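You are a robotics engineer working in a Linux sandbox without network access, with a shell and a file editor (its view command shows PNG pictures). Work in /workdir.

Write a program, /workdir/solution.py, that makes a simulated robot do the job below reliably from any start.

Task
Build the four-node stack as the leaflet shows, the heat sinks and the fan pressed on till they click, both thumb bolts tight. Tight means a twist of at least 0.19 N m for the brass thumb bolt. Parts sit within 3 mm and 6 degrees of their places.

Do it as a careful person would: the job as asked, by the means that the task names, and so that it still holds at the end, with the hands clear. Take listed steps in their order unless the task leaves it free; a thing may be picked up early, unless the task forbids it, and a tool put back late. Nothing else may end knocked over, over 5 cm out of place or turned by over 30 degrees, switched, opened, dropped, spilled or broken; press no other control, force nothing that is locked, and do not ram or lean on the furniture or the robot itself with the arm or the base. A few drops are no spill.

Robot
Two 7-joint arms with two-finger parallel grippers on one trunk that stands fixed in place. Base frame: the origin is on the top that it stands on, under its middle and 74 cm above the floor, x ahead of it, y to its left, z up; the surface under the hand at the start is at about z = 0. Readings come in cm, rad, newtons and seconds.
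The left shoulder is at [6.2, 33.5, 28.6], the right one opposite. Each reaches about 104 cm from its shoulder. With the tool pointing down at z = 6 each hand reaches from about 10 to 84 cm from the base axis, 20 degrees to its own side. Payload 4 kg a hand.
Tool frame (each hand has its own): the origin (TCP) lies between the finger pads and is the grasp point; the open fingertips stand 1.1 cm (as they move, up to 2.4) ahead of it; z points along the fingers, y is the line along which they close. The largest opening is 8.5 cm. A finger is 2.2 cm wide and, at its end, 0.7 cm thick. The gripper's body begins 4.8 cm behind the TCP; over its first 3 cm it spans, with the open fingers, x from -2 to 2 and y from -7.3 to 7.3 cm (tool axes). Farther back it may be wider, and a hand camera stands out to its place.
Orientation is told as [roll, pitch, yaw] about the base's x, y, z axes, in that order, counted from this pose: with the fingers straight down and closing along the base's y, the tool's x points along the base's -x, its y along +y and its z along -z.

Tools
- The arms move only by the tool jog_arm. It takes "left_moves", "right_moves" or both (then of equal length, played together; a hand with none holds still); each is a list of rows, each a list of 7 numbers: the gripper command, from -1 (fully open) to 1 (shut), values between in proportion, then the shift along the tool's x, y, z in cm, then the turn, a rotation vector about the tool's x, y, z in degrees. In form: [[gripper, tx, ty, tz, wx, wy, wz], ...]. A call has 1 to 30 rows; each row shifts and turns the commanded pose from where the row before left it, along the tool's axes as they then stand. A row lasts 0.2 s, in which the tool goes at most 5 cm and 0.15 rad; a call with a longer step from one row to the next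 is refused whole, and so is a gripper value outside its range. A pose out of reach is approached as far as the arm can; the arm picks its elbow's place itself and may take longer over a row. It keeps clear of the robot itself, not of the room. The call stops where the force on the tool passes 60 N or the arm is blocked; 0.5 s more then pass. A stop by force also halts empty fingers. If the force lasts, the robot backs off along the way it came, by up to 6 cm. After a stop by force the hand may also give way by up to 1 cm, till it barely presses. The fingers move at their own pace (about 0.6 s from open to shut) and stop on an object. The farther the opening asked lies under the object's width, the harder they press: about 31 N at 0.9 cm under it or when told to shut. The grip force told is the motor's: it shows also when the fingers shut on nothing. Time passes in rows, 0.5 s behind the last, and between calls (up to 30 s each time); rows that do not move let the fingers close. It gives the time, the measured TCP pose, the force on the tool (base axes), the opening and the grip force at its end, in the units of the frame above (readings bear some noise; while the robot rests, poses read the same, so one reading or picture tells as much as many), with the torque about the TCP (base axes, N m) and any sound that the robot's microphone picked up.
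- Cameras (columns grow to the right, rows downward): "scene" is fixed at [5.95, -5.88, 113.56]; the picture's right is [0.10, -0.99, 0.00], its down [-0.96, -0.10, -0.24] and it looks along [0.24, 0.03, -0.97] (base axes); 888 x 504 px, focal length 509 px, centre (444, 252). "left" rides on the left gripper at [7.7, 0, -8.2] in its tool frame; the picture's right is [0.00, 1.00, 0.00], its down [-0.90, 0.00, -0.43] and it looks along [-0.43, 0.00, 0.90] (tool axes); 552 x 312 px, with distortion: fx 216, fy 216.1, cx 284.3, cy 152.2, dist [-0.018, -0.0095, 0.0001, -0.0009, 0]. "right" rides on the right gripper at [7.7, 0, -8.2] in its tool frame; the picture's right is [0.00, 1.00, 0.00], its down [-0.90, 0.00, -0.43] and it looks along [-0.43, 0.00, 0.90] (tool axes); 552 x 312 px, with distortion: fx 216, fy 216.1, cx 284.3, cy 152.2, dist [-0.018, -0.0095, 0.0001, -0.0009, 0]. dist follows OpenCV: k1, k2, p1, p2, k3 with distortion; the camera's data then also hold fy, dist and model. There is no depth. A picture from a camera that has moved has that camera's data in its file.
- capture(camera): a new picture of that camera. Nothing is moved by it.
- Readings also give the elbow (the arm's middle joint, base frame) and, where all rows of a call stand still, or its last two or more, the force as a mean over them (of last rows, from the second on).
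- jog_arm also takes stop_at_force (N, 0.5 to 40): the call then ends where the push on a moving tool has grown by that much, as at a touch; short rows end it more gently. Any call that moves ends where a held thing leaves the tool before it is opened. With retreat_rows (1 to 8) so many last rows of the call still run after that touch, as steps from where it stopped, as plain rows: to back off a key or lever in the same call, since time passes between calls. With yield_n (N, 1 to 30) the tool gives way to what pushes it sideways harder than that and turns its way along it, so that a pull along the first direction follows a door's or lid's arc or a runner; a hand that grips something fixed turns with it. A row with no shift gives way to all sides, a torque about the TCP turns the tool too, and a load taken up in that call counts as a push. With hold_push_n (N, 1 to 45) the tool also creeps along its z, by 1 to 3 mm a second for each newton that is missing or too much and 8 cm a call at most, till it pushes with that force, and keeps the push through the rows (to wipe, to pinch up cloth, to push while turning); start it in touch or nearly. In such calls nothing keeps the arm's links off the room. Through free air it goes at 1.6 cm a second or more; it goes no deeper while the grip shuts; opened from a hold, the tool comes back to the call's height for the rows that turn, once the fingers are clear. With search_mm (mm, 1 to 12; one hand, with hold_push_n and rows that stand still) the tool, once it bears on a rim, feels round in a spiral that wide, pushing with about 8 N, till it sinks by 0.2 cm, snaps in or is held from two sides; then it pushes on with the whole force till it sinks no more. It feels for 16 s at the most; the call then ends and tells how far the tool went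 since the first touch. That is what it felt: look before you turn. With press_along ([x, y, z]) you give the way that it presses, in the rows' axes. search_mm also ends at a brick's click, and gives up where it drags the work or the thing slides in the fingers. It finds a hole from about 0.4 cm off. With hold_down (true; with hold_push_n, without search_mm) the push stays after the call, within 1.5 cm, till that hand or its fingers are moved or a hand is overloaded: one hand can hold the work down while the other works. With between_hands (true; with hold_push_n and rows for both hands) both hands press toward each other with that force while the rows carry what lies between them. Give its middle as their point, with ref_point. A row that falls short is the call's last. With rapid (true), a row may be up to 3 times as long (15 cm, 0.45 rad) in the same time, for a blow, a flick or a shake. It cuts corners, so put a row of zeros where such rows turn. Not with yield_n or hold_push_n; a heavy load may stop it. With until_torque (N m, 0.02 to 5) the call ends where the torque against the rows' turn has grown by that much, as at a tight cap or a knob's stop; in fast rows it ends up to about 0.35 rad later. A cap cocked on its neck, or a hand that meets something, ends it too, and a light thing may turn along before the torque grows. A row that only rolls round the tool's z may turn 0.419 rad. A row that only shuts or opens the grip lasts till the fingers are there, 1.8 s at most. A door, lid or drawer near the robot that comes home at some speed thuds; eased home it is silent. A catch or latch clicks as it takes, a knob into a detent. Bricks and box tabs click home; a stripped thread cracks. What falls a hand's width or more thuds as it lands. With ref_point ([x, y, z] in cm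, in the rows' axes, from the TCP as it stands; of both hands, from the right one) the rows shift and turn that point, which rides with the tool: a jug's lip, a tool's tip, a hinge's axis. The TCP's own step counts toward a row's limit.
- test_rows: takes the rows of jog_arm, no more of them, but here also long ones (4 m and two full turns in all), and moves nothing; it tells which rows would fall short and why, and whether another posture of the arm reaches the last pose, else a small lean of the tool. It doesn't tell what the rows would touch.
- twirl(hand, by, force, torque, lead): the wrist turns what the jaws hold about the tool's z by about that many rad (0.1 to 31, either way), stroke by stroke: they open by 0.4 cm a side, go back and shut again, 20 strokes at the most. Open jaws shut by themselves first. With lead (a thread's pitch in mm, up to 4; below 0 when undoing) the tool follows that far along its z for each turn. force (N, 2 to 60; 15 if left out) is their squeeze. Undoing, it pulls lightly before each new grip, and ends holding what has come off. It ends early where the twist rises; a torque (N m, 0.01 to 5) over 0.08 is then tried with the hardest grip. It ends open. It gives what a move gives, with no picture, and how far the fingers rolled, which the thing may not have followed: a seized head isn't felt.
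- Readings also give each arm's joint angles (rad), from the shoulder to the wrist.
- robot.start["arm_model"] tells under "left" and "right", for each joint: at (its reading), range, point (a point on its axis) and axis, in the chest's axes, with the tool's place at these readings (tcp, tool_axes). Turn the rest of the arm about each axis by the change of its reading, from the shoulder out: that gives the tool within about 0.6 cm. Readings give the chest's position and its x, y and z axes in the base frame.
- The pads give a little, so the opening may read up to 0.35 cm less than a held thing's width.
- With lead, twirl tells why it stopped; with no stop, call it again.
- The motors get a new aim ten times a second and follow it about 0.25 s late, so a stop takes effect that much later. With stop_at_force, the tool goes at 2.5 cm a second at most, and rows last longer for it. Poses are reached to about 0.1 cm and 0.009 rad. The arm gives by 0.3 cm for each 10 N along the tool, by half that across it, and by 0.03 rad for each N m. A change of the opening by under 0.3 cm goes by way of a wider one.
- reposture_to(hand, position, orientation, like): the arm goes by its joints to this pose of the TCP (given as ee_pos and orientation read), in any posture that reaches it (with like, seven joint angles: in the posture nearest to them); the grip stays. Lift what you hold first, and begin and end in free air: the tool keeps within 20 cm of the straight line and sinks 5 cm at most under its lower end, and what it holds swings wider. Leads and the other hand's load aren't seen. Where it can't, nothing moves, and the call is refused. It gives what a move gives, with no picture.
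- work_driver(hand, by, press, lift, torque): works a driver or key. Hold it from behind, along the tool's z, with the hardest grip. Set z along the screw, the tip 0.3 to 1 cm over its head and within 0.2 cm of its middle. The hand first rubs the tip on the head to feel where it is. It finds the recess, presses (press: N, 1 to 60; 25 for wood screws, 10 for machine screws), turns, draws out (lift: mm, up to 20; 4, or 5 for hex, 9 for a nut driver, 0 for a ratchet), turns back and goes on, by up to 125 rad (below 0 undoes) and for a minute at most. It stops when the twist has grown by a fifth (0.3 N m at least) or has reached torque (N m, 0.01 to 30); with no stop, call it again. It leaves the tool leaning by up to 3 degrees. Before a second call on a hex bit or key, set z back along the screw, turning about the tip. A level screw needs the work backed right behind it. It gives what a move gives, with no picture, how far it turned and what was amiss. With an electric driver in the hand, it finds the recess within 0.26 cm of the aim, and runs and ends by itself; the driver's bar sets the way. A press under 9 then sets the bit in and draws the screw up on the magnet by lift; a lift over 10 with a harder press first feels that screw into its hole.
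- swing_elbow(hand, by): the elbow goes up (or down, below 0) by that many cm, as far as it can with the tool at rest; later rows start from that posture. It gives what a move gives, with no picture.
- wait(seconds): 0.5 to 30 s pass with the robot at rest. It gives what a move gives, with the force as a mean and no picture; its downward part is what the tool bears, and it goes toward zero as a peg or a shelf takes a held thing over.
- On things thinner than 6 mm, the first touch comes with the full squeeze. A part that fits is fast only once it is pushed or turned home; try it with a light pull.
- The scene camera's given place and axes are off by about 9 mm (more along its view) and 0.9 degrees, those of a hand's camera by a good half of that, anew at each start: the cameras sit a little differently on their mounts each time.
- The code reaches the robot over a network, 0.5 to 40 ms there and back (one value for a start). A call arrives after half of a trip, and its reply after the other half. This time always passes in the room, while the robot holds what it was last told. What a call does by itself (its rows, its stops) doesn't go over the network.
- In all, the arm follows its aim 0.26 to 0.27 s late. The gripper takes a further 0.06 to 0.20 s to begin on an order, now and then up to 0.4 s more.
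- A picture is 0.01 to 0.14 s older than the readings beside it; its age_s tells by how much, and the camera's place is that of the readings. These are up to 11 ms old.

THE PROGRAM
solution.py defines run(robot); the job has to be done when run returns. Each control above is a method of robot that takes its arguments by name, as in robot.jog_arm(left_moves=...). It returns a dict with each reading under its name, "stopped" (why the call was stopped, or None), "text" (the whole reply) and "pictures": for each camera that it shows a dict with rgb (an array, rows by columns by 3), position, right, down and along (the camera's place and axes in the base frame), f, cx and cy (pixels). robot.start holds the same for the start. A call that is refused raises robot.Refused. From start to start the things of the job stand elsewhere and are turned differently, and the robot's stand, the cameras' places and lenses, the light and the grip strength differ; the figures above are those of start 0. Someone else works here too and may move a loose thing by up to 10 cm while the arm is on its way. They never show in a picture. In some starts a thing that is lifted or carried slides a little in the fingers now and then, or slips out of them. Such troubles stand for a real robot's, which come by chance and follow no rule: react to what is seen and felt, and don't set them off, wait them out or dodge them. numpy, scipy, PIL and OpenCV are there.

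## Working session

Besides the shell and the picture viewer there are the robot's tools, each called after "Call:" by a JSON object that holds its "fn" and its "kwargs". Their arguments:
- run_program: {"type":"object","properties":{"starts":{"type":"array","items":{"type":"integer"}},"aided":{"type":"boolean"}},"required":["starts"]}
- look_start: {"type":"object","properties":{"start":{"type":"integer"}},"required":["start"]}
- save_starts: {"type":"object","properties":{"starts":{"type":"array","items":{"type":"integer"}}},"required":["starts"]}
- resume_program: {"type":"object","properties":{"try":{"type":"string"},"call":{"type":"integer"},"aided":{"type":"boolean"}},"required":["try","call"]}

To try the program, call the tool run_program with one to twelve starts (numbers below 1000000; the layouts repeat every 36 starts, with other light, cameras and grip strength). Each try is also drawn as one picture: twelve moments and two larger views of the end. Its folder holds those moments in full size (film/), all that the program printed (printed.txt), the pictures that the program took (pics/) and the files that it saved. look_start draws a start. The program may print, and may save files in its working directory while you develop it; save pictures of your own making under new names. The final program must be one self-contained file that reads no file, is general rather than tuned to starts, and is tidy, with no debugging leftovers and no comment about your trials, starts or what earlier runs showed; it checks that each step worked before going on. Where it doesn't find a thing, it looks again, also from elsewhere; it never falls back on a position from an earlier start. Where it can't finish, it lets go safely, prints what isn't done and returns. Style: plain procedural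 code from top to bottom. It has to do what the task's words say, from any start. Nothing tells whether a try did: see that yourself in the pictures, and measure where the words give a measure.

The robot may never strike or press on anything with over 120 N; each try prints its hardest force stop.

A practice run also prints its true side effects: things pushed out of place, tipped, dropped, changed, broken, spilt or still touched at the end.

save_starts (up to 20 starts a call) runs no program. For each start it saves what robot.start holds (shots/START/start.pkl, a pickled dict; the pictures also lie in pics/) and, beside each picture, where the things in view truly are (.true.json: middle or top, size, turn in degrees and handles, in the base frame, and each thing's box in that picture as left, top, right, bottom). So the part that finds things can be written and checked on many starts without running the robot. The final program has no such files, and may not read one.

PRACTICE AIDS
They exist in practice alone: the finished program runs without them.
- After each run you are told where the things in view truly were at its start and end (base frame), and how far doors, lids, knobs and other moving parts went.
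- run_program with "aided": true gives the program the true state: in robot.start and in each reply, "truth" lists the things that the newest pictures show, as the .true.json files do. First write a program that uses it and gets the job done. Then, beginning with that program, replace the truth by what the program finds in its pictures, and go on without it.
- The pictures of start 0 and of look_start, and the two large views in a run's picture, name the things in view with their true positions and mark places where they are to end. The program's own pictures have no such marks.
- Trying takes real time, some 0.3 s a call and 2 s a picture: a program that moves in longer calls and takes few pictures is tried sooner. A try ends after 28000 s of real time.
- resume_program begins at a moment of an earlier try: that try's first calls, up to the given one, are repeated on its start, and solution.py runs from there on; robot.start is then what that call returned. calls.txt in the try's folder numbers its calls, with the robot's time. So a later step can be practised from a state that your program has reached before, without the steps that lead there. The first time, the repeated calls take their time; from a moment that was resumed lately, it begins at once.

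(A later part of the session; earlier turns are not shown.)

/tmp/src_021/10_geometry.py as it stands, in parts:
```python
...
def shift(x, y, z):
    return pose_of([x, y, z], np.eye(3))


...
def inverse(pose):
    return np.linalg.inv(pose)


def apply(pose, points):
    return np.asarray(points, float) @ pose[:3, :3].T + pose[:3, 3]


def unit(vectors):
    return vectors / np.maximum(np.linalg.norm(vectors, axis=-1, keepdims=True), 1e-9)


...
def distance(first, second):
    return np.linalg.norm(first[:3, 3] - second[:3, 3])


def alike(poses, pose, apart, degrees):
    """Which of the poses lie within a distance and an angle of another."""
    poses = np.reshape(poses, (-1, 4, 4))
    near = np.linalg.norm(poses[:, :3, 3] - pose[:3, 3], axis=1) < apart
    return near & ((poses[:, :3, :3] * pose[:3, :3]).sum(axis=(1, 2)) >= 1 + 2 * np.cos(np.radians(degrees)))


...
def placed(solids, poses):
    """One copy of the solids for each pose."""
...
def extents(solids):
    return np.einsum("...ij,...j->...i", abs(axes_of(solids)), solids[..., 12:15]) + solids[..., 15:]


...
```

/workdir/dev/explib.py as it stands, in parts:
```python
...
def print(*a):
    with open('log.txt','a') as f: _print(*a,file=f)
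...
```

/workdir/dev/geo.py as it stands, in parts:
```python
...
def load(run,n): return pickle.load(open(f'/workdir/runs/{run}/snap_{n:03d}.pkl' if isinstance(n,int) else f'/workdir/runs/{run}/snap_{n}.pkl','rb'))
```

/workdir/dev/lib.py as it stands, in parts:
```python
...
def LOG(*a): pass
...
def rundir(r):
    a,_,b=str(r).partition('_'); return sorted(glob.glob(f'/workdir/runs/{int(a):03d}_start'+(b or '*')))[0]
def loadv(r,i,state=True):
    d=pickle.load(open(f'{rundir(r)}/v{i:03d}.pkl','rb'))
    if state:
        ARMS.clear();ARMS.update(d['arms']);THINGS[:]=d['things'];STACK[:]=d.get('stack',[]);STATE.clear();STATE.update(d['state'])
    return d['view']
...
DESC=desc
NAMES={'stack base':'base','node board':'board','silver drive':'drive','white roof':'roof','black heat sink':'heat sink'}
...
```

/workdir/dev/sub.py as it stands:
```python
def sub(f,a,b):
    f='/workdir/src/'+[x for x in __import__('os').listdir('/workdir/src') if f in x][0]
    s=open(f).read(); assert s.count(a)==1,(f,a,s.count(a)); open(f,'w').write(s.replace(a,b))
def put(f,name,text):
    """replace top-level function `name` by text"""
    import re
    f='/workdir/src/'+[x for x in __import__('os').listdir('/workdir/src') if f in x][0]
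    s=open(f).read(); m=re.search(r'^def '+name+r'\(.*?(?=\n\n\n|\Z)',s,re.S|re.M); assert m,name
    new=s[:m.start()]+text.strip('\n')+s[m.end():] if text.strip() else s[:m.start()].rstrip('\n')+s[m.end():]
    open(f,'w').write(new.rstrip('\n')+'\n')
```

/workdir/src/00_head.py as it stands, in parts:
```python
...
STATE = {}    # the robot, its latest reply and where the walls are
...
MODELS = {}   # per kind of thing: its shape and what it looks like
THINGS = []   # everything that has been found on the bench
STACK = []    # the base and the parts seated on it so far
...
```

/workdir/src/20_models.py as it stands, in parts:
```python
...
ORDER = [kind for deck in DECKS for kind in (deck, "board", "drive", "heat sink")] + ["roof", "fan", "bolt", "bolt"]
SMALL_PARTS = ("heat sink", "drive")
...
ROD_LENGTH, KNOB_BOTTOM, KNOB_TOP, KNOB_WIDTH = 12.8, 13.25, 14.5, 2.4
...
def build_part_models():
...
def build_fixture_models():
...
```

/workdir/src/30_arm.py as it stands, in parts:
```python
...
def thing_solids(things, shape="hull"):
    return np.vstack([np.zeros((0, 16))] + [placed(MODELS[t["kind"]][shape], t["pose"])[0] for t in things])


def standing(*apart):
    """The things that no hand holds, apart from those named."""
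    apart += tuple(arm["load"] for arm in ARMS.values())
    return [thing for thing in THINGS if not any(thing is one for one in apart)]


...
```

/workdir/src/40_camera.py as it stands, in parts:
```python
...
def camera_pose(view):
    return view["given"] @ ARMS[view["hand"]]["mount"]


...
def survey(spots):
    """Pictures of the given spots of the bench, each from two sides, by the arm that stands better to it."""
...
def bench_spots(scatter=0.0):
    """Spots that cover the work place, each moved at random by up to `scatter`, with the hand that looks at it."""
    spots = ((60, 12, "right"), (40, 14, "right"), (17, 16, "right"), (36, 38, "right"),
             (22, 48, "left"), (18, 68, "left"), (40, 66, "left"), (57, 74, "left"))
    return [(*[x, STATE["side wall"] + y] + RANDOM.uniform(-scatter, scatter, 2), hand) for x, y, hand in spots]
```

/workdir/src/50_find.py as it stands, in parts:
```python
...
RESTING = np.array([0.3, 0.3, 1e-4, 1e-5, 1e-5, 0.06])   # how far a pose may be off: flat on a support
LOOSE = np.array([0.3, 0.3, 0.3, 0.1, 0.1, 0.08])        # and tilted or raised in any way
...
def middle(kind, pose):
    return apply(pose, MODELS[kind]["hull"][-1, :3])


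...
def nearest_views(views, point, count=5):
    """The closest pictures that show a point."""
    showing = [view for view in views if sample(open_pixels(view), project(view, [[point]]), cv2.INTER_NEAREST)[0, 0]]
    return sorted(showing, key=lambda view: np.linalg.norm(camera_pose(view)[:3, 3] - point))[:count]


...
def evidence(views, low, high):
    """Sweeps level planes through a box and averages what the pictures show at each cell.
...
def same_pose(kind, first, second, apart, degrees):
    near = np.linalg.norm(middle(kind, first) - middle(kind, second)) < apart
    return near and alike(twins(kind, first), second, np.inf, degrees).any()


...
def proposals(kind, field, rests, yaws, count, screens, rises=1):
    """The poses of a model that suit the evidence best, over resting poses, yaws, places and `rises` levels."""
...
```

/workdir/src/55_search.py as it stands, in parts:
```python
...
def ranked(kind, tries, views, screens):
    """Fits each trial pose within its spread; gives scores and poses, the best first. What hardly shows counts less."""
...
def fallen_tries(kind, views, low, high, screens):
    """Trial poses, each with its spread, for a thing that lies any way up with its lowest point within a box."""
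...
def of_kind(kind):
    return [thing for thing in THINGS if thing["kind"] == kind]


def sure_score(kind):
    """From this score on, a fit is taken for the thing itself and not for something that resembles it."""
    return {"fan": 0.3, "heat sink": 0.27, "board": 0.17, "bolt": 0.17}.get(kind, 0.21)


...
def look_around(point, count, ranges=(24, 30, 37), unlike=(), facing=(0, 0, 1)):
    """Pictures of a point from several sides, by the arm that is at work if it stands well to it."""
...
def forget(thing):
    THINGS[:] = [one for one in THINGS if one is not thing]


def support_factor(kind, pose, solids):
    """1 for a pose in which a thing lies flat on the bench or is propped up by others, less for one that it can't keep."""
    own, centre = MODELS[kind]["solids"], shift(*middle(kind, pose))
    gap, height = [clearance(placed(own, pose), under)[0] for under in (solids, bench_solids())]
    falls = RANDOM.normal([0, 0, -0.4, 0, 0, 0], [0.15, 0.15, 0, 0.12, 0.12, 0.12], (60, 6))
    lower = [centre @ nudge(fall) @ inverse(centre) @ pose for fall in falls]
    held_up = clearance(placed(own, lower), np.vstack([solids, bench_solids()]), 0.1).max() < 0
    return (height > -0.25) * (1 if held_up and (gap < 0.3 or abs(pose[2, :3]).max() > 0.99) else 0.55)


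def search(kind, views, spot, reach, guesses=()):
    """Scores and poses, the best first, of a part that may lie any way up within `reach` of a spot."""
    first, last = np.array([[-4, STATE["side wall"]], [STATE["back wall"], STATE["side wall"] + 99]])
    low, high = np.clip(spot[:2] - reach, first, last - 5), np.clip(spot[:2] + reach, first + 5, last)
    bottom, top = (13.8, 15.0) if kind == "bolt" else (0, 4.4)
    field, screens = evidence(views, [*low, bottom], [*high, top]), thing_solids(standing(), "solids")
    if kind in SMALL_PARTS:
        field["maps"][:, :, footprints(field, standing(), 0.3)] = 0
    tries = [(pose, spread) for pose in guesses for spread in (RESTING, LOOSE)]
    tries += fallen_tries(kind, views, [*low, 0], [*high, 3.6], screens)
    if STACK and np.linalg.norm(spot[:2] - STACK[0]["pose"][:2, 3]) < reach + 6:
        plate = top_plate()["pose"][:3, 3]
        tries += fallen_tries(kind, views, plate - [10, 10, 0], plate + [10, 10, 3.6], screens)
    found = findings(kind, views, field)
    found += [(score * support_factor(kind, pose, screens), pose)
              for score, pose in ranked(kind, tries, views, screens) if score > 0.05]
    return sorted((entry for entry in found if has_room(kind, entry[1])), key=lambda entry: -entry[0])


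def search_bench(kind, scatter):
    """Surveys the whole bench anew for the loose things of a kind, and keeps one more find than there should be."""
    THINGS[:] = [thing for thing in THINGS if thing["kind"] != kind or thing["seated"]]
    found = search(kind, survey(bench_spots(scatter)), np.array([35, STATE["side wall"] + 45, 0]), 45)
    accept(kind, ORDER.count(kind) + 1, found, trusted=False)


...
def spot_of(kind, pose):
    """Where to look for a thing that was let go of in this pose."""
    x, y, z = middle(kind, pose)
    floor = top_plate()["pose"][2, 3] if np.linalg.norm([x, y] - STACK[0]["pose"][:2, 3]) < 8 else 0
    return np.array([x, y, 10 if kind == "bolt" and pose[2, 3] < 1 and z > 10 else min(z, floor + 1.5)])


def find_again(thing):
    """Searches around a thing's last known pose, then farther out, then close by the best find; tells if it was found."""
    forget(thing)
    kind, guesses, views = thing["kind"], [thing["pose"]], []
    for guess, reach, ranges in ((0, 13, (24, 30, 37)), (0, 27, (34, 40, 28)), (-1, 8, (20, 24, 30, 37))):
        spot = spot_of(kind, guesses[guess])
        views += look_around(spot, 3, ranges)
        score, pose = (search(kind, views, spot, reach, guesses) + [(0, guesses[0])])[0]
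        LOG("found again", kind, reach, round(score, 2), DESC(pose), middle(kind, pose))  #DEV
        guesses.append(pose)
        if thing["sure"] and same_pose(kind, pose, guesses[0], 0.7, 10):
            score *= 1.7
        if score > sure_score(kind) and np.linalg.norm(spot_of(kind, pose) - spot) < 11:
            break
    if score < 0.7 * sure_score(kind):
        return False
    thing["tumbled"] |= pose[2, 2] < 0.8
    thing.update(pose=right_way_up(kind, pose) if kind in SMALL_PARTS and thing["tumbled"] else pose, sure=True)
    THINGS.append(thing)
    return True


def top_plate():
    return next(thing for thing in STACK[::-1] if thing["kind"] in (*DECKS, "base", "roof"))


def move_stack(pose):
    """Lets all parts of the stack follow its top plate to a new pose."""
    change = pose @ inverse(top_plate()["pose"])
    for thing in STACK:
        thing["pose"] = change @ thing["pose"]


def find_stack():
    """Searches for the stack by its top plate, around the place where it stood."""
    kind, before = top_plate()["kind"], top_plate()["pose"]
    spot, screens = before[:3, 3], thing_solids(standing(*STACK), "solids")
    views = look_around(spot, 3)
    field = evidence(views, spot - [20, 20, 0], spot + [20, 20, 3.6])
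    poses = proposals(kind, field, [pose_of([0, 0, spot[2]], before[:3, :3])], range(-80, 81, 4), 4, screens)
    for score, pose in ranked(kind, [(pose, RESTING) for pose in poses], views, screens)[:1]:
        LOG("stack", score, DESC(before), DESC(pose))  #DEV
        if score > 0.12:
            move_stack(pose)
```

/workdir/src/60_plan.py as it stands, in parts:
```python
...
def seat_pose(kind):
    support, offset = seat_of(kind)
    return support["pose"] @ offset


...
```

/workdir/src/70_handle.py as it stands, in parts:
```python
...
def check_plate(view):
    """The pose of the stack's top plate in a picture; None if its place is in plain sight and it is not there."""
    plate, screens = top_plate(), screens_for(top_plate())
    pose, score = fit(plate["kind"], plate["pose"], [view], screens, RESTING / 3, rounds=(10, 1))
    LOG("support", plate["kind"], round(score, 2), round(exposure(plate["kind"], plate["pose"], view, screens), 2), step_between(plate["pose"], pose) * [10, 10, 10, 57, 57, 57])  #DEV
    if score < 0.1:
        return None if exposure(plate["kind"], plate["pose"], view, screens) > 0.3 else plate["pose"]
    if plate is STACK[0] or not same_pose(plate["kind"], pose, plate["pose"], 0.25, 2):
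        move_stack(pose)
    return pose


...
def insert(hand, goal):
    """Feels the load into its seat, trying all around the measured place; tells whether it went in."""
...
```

```bash
cd /workdir && cat > /tmp/e.py <<'E'
import sys; sys.path.insert(0,'dev'); from sub import *
# ---- refresh / search_bench / recover
put('55_','search_bench','''def refresh(views, spot, reach):
    """Follows the known things near a spot that the pictures show to have been shifted or turned."""
    for thing in [top_plate() for _ in STACK[:1]] + standing(*STACK, *of_kind("leaflet"), *of_kind("clutter")):
        kind, before = thing["kind"], thing["pose"]
        hull = placed(MODELS[kind]["hull"], before)[0, -1]
        showing = nearest_views(views, hull[:3], 6)
        if len(showing) < 3 or np.linalg.norm(hull[:2] - spot[:2]) > reach:
            continue
        forget(thing)
        screens = thing_solids(standing(*STACK * thing["seated"]), "solids")
        score, pose = ranked(kind, [(before, RESTING)], showing, screens)[0]
        if score < (0.08 if kind in SMALL_PARTS else 1.3 * sure_score(kind)):
            wide, top = 10 + np.linalg.norm(hull[12:15]), hull[2] + extents(hull)[2]
            field = evidence(showing, [*hull[:2] - wide, max(top - 3.4, 0)], [*hull[:2] + wide, top + 0.3])
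            poses = proposals(kind, field, [shift(*-hull[:2], 0) @ before], range(-80, 81, 4), 4, screens[:0])
            for better, moved in ranked(kind, [(one, RESTING) for one in poses], showing, screens)[:1]:
                score, pose = (better, moved) if better > 1.3 * score else (score, pose)
        THINGS.append(thing)
        if score > (0.9 if kind in SMALL_PARTS else 0.6) * sure_score(kind) and not same_pose(kind, pose, before, 0.25, 3):
            LOG("NOTE moved", kind, round(score, 2), DESC(before), DESC(pose))  #DEV
            for one in STACK if thing["seated"] else [thing]:
                one["pose"] = pose @ inverse(before) @ one["pose"]
''')
put('55_','find_stack','''def find_stack():
    spot = top_plate()["pose"][:3, 3]
    refresh(look_around(spot, 3), spot, 20)


def search_bench(kind, scatter):
    """Surveys the whole bench for one more thing of a kind and looks closely at the best finds; gives it or None."""
    views, centre, tried = survey(bench_spots(scatter)), np.array([35, STATE["side wall"] + 45, 0]), []
    refresh(views, centre, 60)
    for score, pose in search(kind, views, centre, 45):
        if score > 0.07 and len(tried) < 3 and not alike(tried, pose, 5, 180).any():
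            tried.append(pose)
            thing = {"kind": kind, "pose": pose, "seated": False, "sure": False, "tumbled": True}
            LOG("NOTE candidate", kind, round(score, 2), DESC(pose))  #DEV
            if find_again(thing):
                return thing
    return None
''')
put('55_','move_stack','')
sub('55_','''    floor = top_plate()["pose"][2, 3] if np.linalg.norm([x, y] - STACK[0]["pose"][:2, 3]) < 8 else 0''',
'''    floor = top_plate()["pose"][2, 3] if STACK and np.linalg.norm([x, y] - STACK[0]["pose"][:2, 3]) < 8 else 0''')
sub('55_','''        views += look_around(spot, 3, ranges)
''','''        views += look_around(spot, 3, ranges)
        refresh(views, spot, reach + 5)
''')
sub('55_','''        tries += fallen_tries(kind, views, plate - [10, 10, 0], plate + [10, 10, 3.6], screens)
''','''        tries += fallen_tries(kind, views, plate - [10, 10, 0], plate + [10, 10, 3.6], screens)
        if [kind] == ORDER[len(STACK) - 1:len(STACK)]:
            tries += [(seat_pose(kind), RESTING)] + [(seat_pose(kind) @ shift(0, 0, z), LOOSE) for z in (0.3, 0.6, 0.9)]
''')
sub('70_','''    if plate is STACK[0] or not same_pose(plate["kind"], pose, plate["pose"], 0.25, 2):
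        move_stack(pose)
''','''    if plate is STACK[0] or not same_pose(plate["kind"], pose, plate["pose"], 0.25, 2):
        shift_thing(plate, pose)
''')
sub('55_','''            for one in STACK if thing["seated"] else [thing]:
                one["pose"] = pose @ inverse(before) @ one["pose"]
''','''            shift_thing(thing, pose)
''')
sub('55_','''def support_factor(''','''def shift_thing(thing, pose):
    """Gives a thing a new pose; if it is part of the stack, the whole stack follows it."""
    change = pose @ inverse(thing["pose"])
    for one in STACK if thing["seated"] else [thing]:
        one["pose"] = change @ one["pose"]


def support_factor(''')
E
python /tmp/e.py; cat dev/sub.py; grep -n -B3 -A6 "^def find_stack" src/55_search.py; cat > dev/again2.py <<'E'
exec(open('/workdir/dev/lib.py').read())
import re
build_part_models();build_fixture_models()
NAMES.update({'roof fan':'fan','brass thumb bolt':'bolt'})
def episodes(r):
    ids=[];E=[]
    for l in open(rundir(r)+'/log.txt'):
        m=re.search(r'view (\d+)',l)
        if m: ids.append(int(m[1]))
        m=re.search(r'found again (.*?) (13|27|8) (\S+)',l)
        if m:
            if m[2]=='13': E.append((m[1],l.split()[0][1:],[]))
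            E[-1][2].append((ids[-3:],int(m[2]),float(m[3])))
    return E
def aim_of(V):
    A=[];B=[]
    for v in V:
        C=camera_pose(v);d=C[:3,:3]@unit(np.array([0,-.2,1]));M=np.eye(3)-np.outer(d,d);A.append(M);B.append(M@C[:3,3])
    return np.linalg.lstsq(np.vstack(A),np.hstack(B),rcond=None)[0]
def mid(k,p): return apply(p,[0,0,KNOB_TOP/2]) if k=='bolt' else middle(k,p)
def truths(r,ids): return list({(t['name'],*t['centre']):t for i in ids for t in pickle.load(open(f'{rundir(r)}/v{i:03d}.pkl','rb'))['truth'] or []}.values())
def tilt(p): return np.degrees(np.arccos(np.clip(p[2,2],-1,1)))
def run_ep(r,kind,c,R):
    out=[];allids=[];carry=None;ok=False
    for ids,reach,old in R:
        allids+=ids;V=[loadv(r,i) for i in allids];T=truths(r,allids);spot=aim_of(V[-3:])
        if carry: THINGS[:],STACK[:]=carry
        B={id(t):t['pose'] for t in THINGS};refresh(V,spot,reach+5);carry=list(THINGS),list(STACK)
        for t in THINGS:
            if t['pose'] is not B[id(t)] and (not t['seated'] or t is top_plate()):
                e=[min([np.linalg.norm(mid(t['kind'],p)-u['centre']) for u in T if NAMES.get(u['name'],u['name'])==t['kind']]+[99]) for p in (B[id(t)],t['pose'])]
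                out.append(f"[{t['kind']} {e[0]:.1f}>{e[1]:.1f}{' WORSE' if e[1]>e[0]+.2 else ''}{' by %.1f'%distance(B[id(t)],t['pose']) if e[0]>50 else ''}]")
        s,p=(search(kind,V,spot,reach)+[(0,np.eye(4))])[0]
        U=[u for u in T if NAMES.get(u['name'],u['name'])==kind]
        d,u=min([(np.linalg.norm(mid(kind,p)-u['centre']),u) for u in U]+[(99,{'tilt':0})],key=lambda e:e[0])
        dt=min(abs(tilt(p)-u['tilt']),abs(180-tilt(p)-u['tilt']) if kind in SMALL_PARTS else 99);ok=d<.45 and dt<8
        out.append(f"{s:.2f}"+('' if ok else f' BAD(d{d:.1f} t{dt:.0f})'))
        if s>sure_score(kind): break
    if not ok or s<.7*sure_score(kind): out.append('FAIL '+str([(u['centre'],u['tilt']) for u in U if all(np.linalg.norm(mid(kind,t['pose'])-u['centre'])>.6 for t in of_kind(kind))]))
    return out
if __name__=='__main__':
  for r in sys.argv[1:]:
    n=0
    for kind,c,R in episodes(r):
        o=run_ep(r,kind,c,R);n+=1
        if any(w in ' '.join(o) for w in('BAD','FAIL','[')): print(r,c,kind,*o,flush=True)
    print(r,n,'episodes')
E
cat > dev/par.sh <<'E'
# par.sh script args... : two at a time
export OMP_NUM_THREADS=1 OPENBLAS_NUM_THREADS=1
s=$1; shift
echo $* | xargs -n 1 -P 2 sh -c "python $s \$0 > /tmp/par_\$0.txt 2>&1"
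for r in $*; do cat /tmp/par_$r.txt; done
E
time sh dev/par.sh dev/again2.py 23_43 23_64 23_66 23_62 23_59 23_51 | cut -c1-190
```

```text
def sub(f,a,b):
    f='/workdir/src/'+[x for x in __import__('os').listdir('/workdir/src') if f in x][0]
    s=open(f).read(); assert s.count(a)==1,(f,a,s.count(a)); open(f,'w').write(s.replace(a,b))
def put(f,name,text):
    """replace top-level function `name` by text"""
    import re
    f='/workdir/src/'+[x for x in __import__('os').listdir('/workdir/src') if f in x][0]
    s=open(f).read(); m=re.search(r'^def '+name+r'\(.*?(?=\n\n\n|\Z)',s,re.S|re.M); assert m,name
    new=s[:m.start()]+text.strip('\n')+s[m.end():] if text.strip() else s[:m.start()].rstrip('\n')+s[m.end():]
    open(f,'w').write(new.rstrip('\n')+'\n')
364-    return next(thing for thing in STACK[::-1] if thing["kind"] in (*DECKS, "base", "roof"))
365-
366-
367:def find_stack():
368-    spot = top_plate()["pose"][:3, 3]
369-    refresh(look_around(spot, 3), spot, 20)
370-
371-
372-def search_bench(kind, scatter):
373-    """Surveys the whole bench for one more thing of a kind and looks closely at the best finds; gives it or None."""
Still running in the background as job /tmp/bash_jobs.1000/0e6d3e77417c (pid 10231).
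```

```bash
cat /tmp/bash_jobs.1000/0e6d3e77417c/rc 2>/dev/null; tail -c 6000 /tmp/bash_jobs.1000/0e6d3e77417c/stdout; ls -la /tmp/par_23_*; cd /workdir; wc -l src/*
```

```text
def sub(f,a,b):
    f='/workdir/src/'+[x for x in __import__('os').listdir('/workdir/src') if f in x][0]
    s=open(f).read(); assert s.count(a)==1,(f,a,s.count(a)); open(f,'w').write(s.replace(a,b))
def put(f,name,text):
    """replace top-level function `name` by text"""
    import re
    f='/workdir/src/'+[x for x in __import__('os').listdir('/workdir/src') if f in x][0]
    s=open(f).read(); m=re.search(r'^def '+name+r'\(.*?(?=\n\n\n|\Z)',s,re.S|re.M); assert m,name
    new=s[:m.start()]+text.strip('\n')+s[m.end():] if text.strip() else s[:m.start()].rstrip('\n')+s[m.end():]
    open(f,'w').write(new.rstrip('\n')+'\n')
364-    return next(thing for thing in STACK[::-1] if thing["kind"] in (*DECKS, "base", "roof"))
365-
366-
367:def find_stack():
368-    spot = top_plate()["pose"][:3, 3]
369-    refresh(look_around(spot, 3), spot, 20)
370-
371-
372-def search_bench(kind, scatter):
373-    """Surveys the whole bench for one more thing of a kind and looks closely at the best finds; gives it or None."""
-rw-r--r-- 1 agent agent 593 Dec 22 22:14 /tmp/par_23_43.txt
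-rw-r--r-- 1 agent agent 146 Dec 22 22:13 /tmp/par_23_62.txt
-rw-r--r-- 1 agent agent 269 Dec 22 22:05 /tmp/par_23_64.txt
-rw-r--r-- 1 agent agent 990 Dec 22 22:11 /tmp/par_23_66.txt
    23 src/00_head.py
   146 src/10_geometry.py
   155 src/20_models.py
   331 src/30_arm.py
   158 src/40_camera.py
    43 src/45_calibrate.py
   292 src/50_find.py
   383 src/55_search.py
   355 src/60_plan.py
   266 src/70_handle.py
   126 src/80_job.py
  2278 total
```

```bash
cd /workdir; cat src/00_head.py src/10_geometry.py src/20_models.py
```

```text
"""Builds the four-node stack: per deck a board, a drive and a heat sink, then roof, fan and bolts.

Lengths are in cm and poses are 4 x 4 matrices in the base frame. A part's own frame has x to
its right, y to its back and its origin in the middle of its underside.
"""
from itertools import product

import cv2
import numpy as np
from scipy.optimize import least_squares
from scipy.sparse.csgraph import dijkstra
from scipy.spatial.transform import Rotation

HANDS = ("left", "right")
TOOL_DOWN = np.diag([-1.0, 1.0, -1.0])

STATE = {}    # the robot, its latest reply and where the walls are
ARMS = {}     # per hand: kinematics, commanded pose, opening, camera mount and load
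MODELS = {}   # per kind of thing: its shape and what it looks like
THINGS = []   # everything that has been found on the bench
STACK = []    # the base and the parts seated on it so far
MISSES = []   # the tool poses of grasps and pushes that came to nothing
RANDOM = np.random.default_rng(0)


# ---------------------------------------------------------------- geometry

def turns(axis, angles):
    """Rotation matrices about the x (0), y (1) or z (2) axis."""
    angles = np.asarray(angles, float)
    i, j = (axis + 1) % 3, (axis + 2) % 3
    matrix = np.zeros(angles.shape + (3, 3))
    matrix[..., axis, axis] = 1
    matrix[..., i, i] = matrix[..., j, j] = np.cos(angles)
    matrix[..., j, i] = np.sin(angles)
    matrix[..., i, j] = -np.sin(angles)
    return matrix


def pose_of(position, rotation):
    pose = np.eye(4)
    pose[:3, :3] = rotation
    pose[:3, 3] = position
    return pose


def shift(x, y, z):
    return pose_of([x, y, z], np.eye(3))


def turn(axis, degrees):
    return pose_of([0, 0, 0], turns(axis, np.radians(degrees)))


def nudge(step):
    """The pose for a shift and a rotation vector."""
    return pose_of(step[:3], Rotation.from_rotvec(step[3:]).as_matrix())


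def inverse(pose):
    return np.linalg.inv(pose)


def apply(pose, points):
    return np.asarray(points, float) @ pose[:3, :3].T + pose[:3, 3]


def unit(vectors):
    return vectors / np.maximum(np.linalg.norm(vectors, axis=-1, keepdims=True), 1e-9)


def step_between(first, second):
    """Shift and rotation vector from one pose to another, in the axes of the first."""
    change = inverse(first) @ second
    return np.r_[change[:3, 3], Rotation.from_matrix(change[:3, :3]).as_rotvec()]


def distance(first, second):
    return np.linalg.norm(first[:3, 3] - second[:3, 3])


def alike(poses, pose, apart, degrees):
    """Which of the poses lie within a distance and an angle of another."""
    poses = np.reshape(poses, (-1, 4, 4))
    near = np.linalg.norm(poses[:, :3, 3] - pose[:3, 3], axis=1) < apart
    return near & ((poses[:, :3, :3] * pose[:3, :3]).sum(axis=(1, 2)) >= 1 + 2 * np.cos(np.radians(degrees)))


def solids_of(boxes, pose=np.eye(4), radius=0.0):
    """Boxes (low corner, high corner) as solids: rows of centre, axes, half sizes and rounding."""
    boxes = np.array(boxes, float)
    solids = np.zeros((len(boxes), 16))
    solids[:, :3] = apply(pose, (boxes[:, :3] + boxes[:, 3:6]) / 2)
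    solids[:, 3:12] = pose[:3, :3].ravel()
    solids[:, 12:15] = (boxes[:, 3:6] - boxes[:, :3]) / 2
    solids[:, 15] = radius
    return solids


def axes_of(solids):
    return solids[..., 3:12].reshape(solids.shape[:-1] + (3, 3))


def placed(solids, poses):
    """One copy of the solids for each pose."""
    poses = np.reshape(poses, (-1, 4, 4))
    copies = np.repeat(solids[None], len(poses), axis=0)
    copies[..., :3] = solids[:, :3] @ poses[:, :3, :3].transpose(0, 2, 1) + poses[:, None, :3, 3]
    copies[..., 3:12] = (poses[:, None, :3, :3] @ axes_of(solids)).reshape(len(poses), len(solids), 9)
    return copies


def extents(solids):
    return np.einsum("...ij,...j->...i", abs(axes_of(solids)), solids[..., 12:15]) + solids[..., 15:]


def gaps(first, second):
    """Lower bound of the gap within each pair of solids, by separating axes."""
    back = axes_of(first).transpose(0, 2, 1)
    rotation = back @ axes_of(second)
    size = abs(rotation)
    offset = np.einsum("nij,nj->ni", back, second[:, :3] - first[:, :3])
    a, b = first[:, 12:15], second[:, 12:15]
    faces_a = abs(offset) - a - np.einsum("nij,nj->ni", size, b)
    faces_b = abs(np.einsum("ni,nij->nj", offset, rotation)) - b - np.einsum("ni,nij->nj", a, size)
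    p, q = [1, 2, 0], [2, 0, 1]
    across = abs(offset[:, q, None] * rotation[:, p] - offset[:, p, None] * rotation[:, q])
    across -= a[:, p, None] * size[:, q] + a[:, q, None] * size[:, p]
    across -= b[:, None, p] * size[:, :, q] + b[:, None, q] * size[:, :, p]
    across = np.where(size < 0.999, across / np.sqrt(np.maximum(1 - size ** 2, 1e-3)), -99)
    gap = np.maximum(np.maximum(faces_a, faces_b).max(axis=1), across.max(axis=(1, 2)))
    return gap - first[:, 15] - second[:, 15]


def clearance(groups, obstacles, enough=3.0):
    """For each group of solids, its smallest gap to the obstacles, up to `enough`."""
    result = np.full(len(groups), float(enough))
    if not len(groups) or not len(obstacles):
        return result
    reach, size = extents(groups) + enough, extents(obstacles)
    low, high = groups[..., :3] - reach, groups[..., :3] + reach
    near = ((obstacles[:, :3] + size > low.min(axis=(0, 1))) & (obstacles[:, :3] - size < high.max(axis=(0, 1))))
    obstacles, size = obstacles[near.all(axis=1)], size[near.all(axis=1)]
    for first in range(0, len(groups), 100):
        part = slice(first, first + 100)
        close = True
        for axis in range(3):
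            close = close & (high[part, :, None, axis] > obstacles[:, axis] - size[:, axis])
            close = close & (low[part, :, None, axis] < obstacles[:, axis] + size[:, axis])
        group, solid, obstacle = np.nonzero(close)
        np.minimum.at(result, first + group, gaps(groups[first + group, solid], obstacles[obstacle]))
    return result


def ray_depths(origins, directions, solids):
    """Where each ray enters each solid, in lengths of its direction; infinite if it misses."""
    axes = axes_of(solids)
    enter, leave = -np.inf, np.inf
    for k in range(3):
        start = np.reshape(origins, (-1, 3)) @ axes[:, :, k].T - (solids[:, :3] * axes[:, :, k]).sum(axis=1)
        rate = directions @ axes[:, :, k].T + 1e-12
        half = (solids[:, 12 + k] + solids[:, 15] - 0.004) / abs(rate)
        enter, leave = np.maximum(enter, -start / rate - half), np.minimum(leave, -start / rate + half)
    return np.where((leave > enter) & (leave > 0), enter, np.inf)


def hidden(points, eyes, solids):
    """Whether a solid stands between each point and the eye."""
    return (ray_depths(points, eyes - points, solids) < 1).any(axis=1)


# ---------------------------------------------------------------- what the things look like

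# Per paint: hue and its tolerance in degrees, least and most saturation.
HUES = {"blue": (220, 25, 0.25, 1.2), "green": (125, 45, 0.2, 1.2), "yellow": (48, 11, 0.38, 1.2),
        "red": (3, 14, 0.5, 1.2), "pink": (350, 18, 0.2, 0.62), "wood": (34, 11, 0.3, 0.8),
        "brass": (40, 13, 0.58, 1.2)}
PAINTS = (*HUES, "black", "white", "grey", "print", "metal", "label", "air")
DECKS = ("blue deck", "green deck", "yellow deck", "red deck")
ORDER = [kind for deck in DECKS for kind in (deck, "board", "drive", "heat sink")] + ["roof", "fan", "bolt", "bolt"]
SMALL_PARTS = ("heat sink", "drive")
BOLT_HOLES = ((-5.25, 4.45), (5.25, -4.45))
RACK_SLOTS = (-6, -2, 2, 6)
BASE_HEIGHT, DECK_HEIGHT, FIN_PITCH = 1.4, 2.8, 0.345
ROD_LENGTH, KNOB_BOTTOM, KNOB_TOP, KNOB_WIDTH = 12.8, 13.25, 14.5, 2.4
HOLDER_FLOOR, THREAD_LENGTH, THREAD_PITCH = 0.5, 0.5, 0.1


def block(x, y, length, width, bottom, top, paint="air"):
    return [[x - length / 2, y - width / 2, bottom, x + length / 2, y + width / 2, top, PAINTS.index(paint)]]


def carve(blocks):
    """The boxes that remain when each block of air is cut out of the blocks listed before it."""
    boxes = []
    for new in np.array(blocks, float):
        if PAINTS[int(new[6])] != "air":
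            boxes.append(new)
            continue
        whole, boxes = boxes, []
        for box in whole:
            if (np.minimum(box[3:6], new[3:6]) - np.maximum(box[:3], new[:3]) < 1e-6).any():
                boxes.append(box)
                continue
            for side in range(6):
                if (new[side] - box[side]) * (1 if side < 3 else -1) > 1e-6:
                    boxes.append(box.copy())
                    boxes[-1][(side + 3) % 6] = box[side] = new[side]
    return np.array(boxes)


def paint_at(boxes, points):
    """The paint of the last box that holds each point; -1 outside of all."""
    inside = ((points[:, None] > boxes[:, :3]) & (points[:, None] < boxes[:, 3:6])).all(axis=2)
    return np.where(inside.any(axis=1), boxes[::-1, 6][inside[:, ::-1].argmax(axis=1)], -1)


def spaced(low, high, spacing):
    count = max(round((high - low) / spacing), 1)
    return low + (np.arange(count) + 0.49) * (high - low) / count


def box_edges(boxes, spacing):
    """Points and directions on the outer edges of the boxes and on the borders between their paints."""
    edges = []
    for box in boxes:
        for along, a, b in ((0, 1, 2), (1, 2, 0), (2, 0, 1)):
            places = spaced(box[along], box[along + 3], spacing)
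            for side_a, side_b in ((a, b), (a + 3, b), (a, b + 3), (a + 3, b + 3)):
                points = np.zeros((len(places), 7))
                points[:, along], points[:, a], points[:, b], points[:, 3 + along] = places, box[side_a], box[side_b], 1
                around = np.array([paint_at(boxes, points[:, :3] + 0.02 * (i * np.eye(3)[a] + j * np.eye(3)[b]))
                                   for i in (-1, 1) for j in (-1, 1)])
                filled = (around >= 0).sum(axis=0)
                mixed = ((around >= 0) & (around != around.max(axis=0))).any(axis=0)
                edges.append(points[((filled == 1) | (mixed & (filled < 4))) & (box[along + 3] - box[along] > 0.45)])
    return np.vstack(edges)


def box_faces(boxes, spacing):
    """Points just outside the faces of the boxes, each with its paint."""
    faces = []
    for box in boxes[boxes[:, 6] <= PAINTS.index("print")]:
        for side in range(6):
            lines = [spaced(box[k], box[k + 3], spacing) for k in range(3)]
            lines[side % 3] = [box[side] + (0.02 if side > 2 else -0.02)]
            points = np.array(np.meshgrid(*lines, box[6])).reshape(4, -1).T
            if np.delete(box[3:6] - box[:3], side % 3).min() > 0.35:
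                faces.append(points[paint_at(boxes, points[:, :3]) < 0])
    return np.vstack(faces)


def ring(x, y, z, radius):
    angles = spaced(0, 2 * np.pi, min(0.3 / radius, 0.8))
    return np.array([[x + radius * np.cos(a), y + radius * np.sin(a), z, -np.sin(a), np.cos(a), 0, 0] for a in angles])


def outline(radius, bottom, top):
    """The two sides of an upright cylinder, which depend on where it is seen from."""
    return np.array([[0, 0, z, 0, 0, 1, side] for z in spaced(bottom, top, 0.35) for side in (-radius, radius)])


def add_model(kind, blocks, period, curves=(), square=True):
    """Registers a kind of thing; it looks the same every `period` degrees about its upright axis."""
    boxes = carve(blocks)
    bounds = np.r_[boxes[:, :3].min(axis=0), boxes[:, 3:6].max(axis=0)]
    spacing = 0.12 * np.sqrt((bounds[3:5] - bounds[:2]).max())
    edges = list(curves) + [box_edges(boxes, spacing)] * square
    MODELS[kind] = {"solids": solids_of(boxes), "hull": solids_of([bounds]), "period": period,
                    "edges": RANDOM.permutation(np.vstack(edges)),
                    "faces": RANDOM.permutation(box_faces(boxes, 2 * spacing))}


def corner_posts(height, paint):
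    posts = [block(side * x, y, 1.5, 1.5, 0.3, height, paint) for x, y in BOLT_HOLES for side in (-1, 1)]
    return sum(posts + [block(x, y, 0.9, 0.9, 0.3, height) for x, y in BOLT_HOLES], [])


def corner_pins(height, paint):
    return block(-5.25, -4.45, 0.8, 0.8, height, height + 0.6, paint) + block(5.25, 4.45, 0.5, 0.5, height, height + 0.6, paint)


def build_part_models():
    add_model("base", block(0, 0, 14, 12.8, 0, BASE_HEIGHT, "grey") + corner_pins(BASE_HEIGHT, "grey"), 360,
              [ring(x, y, BASE_HEIGHT, 0.33) for x, y in BOLT_HOLES])
    for kind in DECKS:
        paint = kind.split()[0]
        blocks = block(0, 0, 12, 10.4, 0, 0.3, paint) + corner_posts(DECK_HEIGHT, paint) + corner_pins(DECK_HEIGHT, paint)
        blocks += block(0, 3.9, 7.8, 1.8, 0.3, 1.2, paint) + block(0, 3.9, 7.15, 1.25, 0.3, 1.2)
        add_model(kind, sum((block(x, -1.7, 0.8, 3.2, 0, 0.3) for x in (-2.4, -0.8, 0.8)), blocks), 360)
    blocks = block(0, 0, 8.5, 5.6, 0, 0.16, "green") + block(-0.95, 2.4, 4.9, 0.5, 0.16, 0.4, "label")
    blocks += block(-1.2, 0, 3.34, 2.74, 0.16, 0.58, "label") + block(-1.2, 0, 2.92, 2.32, 0.16, 0.58)
    for part in ((-1.2, 0, 2.4, 1.8, 0.16, 0.34), (3.4, -1.82, 1.9, 1.46, 0.16, 1.66), (3.4, -0.03, 1.9, 1.45, 0.16, 1.66),
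                 (3.4, 1.86, 1.9, 1.58, 0.16, 1.51), (-2.8, -2.45, 0.78, 0.63, 0.16, 0.42), (-1.2, -2.45, 0.78, 0.63, 0.16, 0.42)):
        blocks += block(*part, "metal")
    add_model("board", blocks, 360, [ring(x, y, 0.16, 0.17) for x in (-3.85, 1.95) for y in (-2.4, 2.4)])
    blocks = block(0, 0, 7, 1.1, 0, 2.2, "metal") + block(0, 0, 4.4, 1.1, 0.6, 1.62, "black")
    add_model("drive", blocks, 180)
    add_model("heat sink", block(0, 0, 2.8, 2.2, 0, 1.3, "black"), 180)
    fins = MODELS["heat sink"]["edges"]
    fins[:, :2] *= 1 - fins[:, 2:3] * [0.015, 0.045]
    blocks = block(0, 0, 12, 10.4, 0, 0.3, "white") + corner_posts(1.0, "white") + block(0, 0, 5.68, 5.68, 0.3, 1.1, "white")
    add_model("roof", blocks + block(0, 0, 5.15, 5.15, 0.3, 1.1) + block(0, 0, 4.2, 4.2, 0, 0.3), 360)
    add_model("fan", block(0, 0, 5, 5, 0, 2, "black"), 90, [ring(0, 0, 2, 0.97)])
    blocks = block(0, 0, 0.36, 0.36, 0, KNOB_BOTTOM, "metal") + block(0, 0, 1.68, 1.68, KNOB_BOTTOM, KNOB_TOP, "brass")
    add_model("bolt", blocks, 30, [ring(0, 0, KNOB_TOP, 1.22), ring(0, 0, KNOB_BOTTOM, 1.22),
                                   outline(1.22, KNOB_BOTTOM, KNOB_TOP), outline(0.27, 0, ROD_LENGTH)], square=False)
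    MODELS["bolt"]["hull"] = solids_of(block(0, 0, 0.6, 0.6, 0, KNOB_BOTTOM) + block(0, 0, 2.4, 2.4, KNOB_BOTTOM, KNOB_TOP))
    for kind, half, y, z, paint in (("base", 1.6, -5.7, BASE_HEIGHT, "print"), ("roof", 1.6, -4.25, 0.3, "print"),
                                    ("drive", 3.2, 0, 2.2, "grey")):
        stripe = [[x, y, z + 0.02, PAINTS.index(paint)] for x in np.linspace(-half, half, 12)]
        MODELS[kind]["faces"] = np.vstack([stripe, MODELS[kind]["faces"]])
    label = np.linalg.norm(MODELS["fan"]["faces"][:, :3] - [0, 0, 2], axis=1) < 0.95
    MODELS["fan"]["faces"][label, 3] = PAINTS.index("white")


def build_fixture_models():
    ridges = [block(0, y, 16, 1.2, 0.6, 1.6, "pink") for y in (-8.8, -3.4, 3.4, 8.8)]
    add_model("mat", sum(ridges, block(0, 0, 16, 21.5, 0, 0.6, "pink")), 180)
    slots = [block(0, y, 7.25, 1.35, 0.5, 1.3) for y in RACK_SLOTS]
    add_model("rack", sum(slots, block(0, 0, 8.8, 15.6, 0, 1.3, "wood")), 180)
    add_model("holder", block(0, 0, 9, 3.6, 0, 4.45, "grey"), 180)
    add_model("leaflet", block(0.1, 0, 0.2, 42, 0, 30, "print"), 360)
    add_model("clutter", block(0, 0, 3, 3, 0, 4, "grey"), 90)
```

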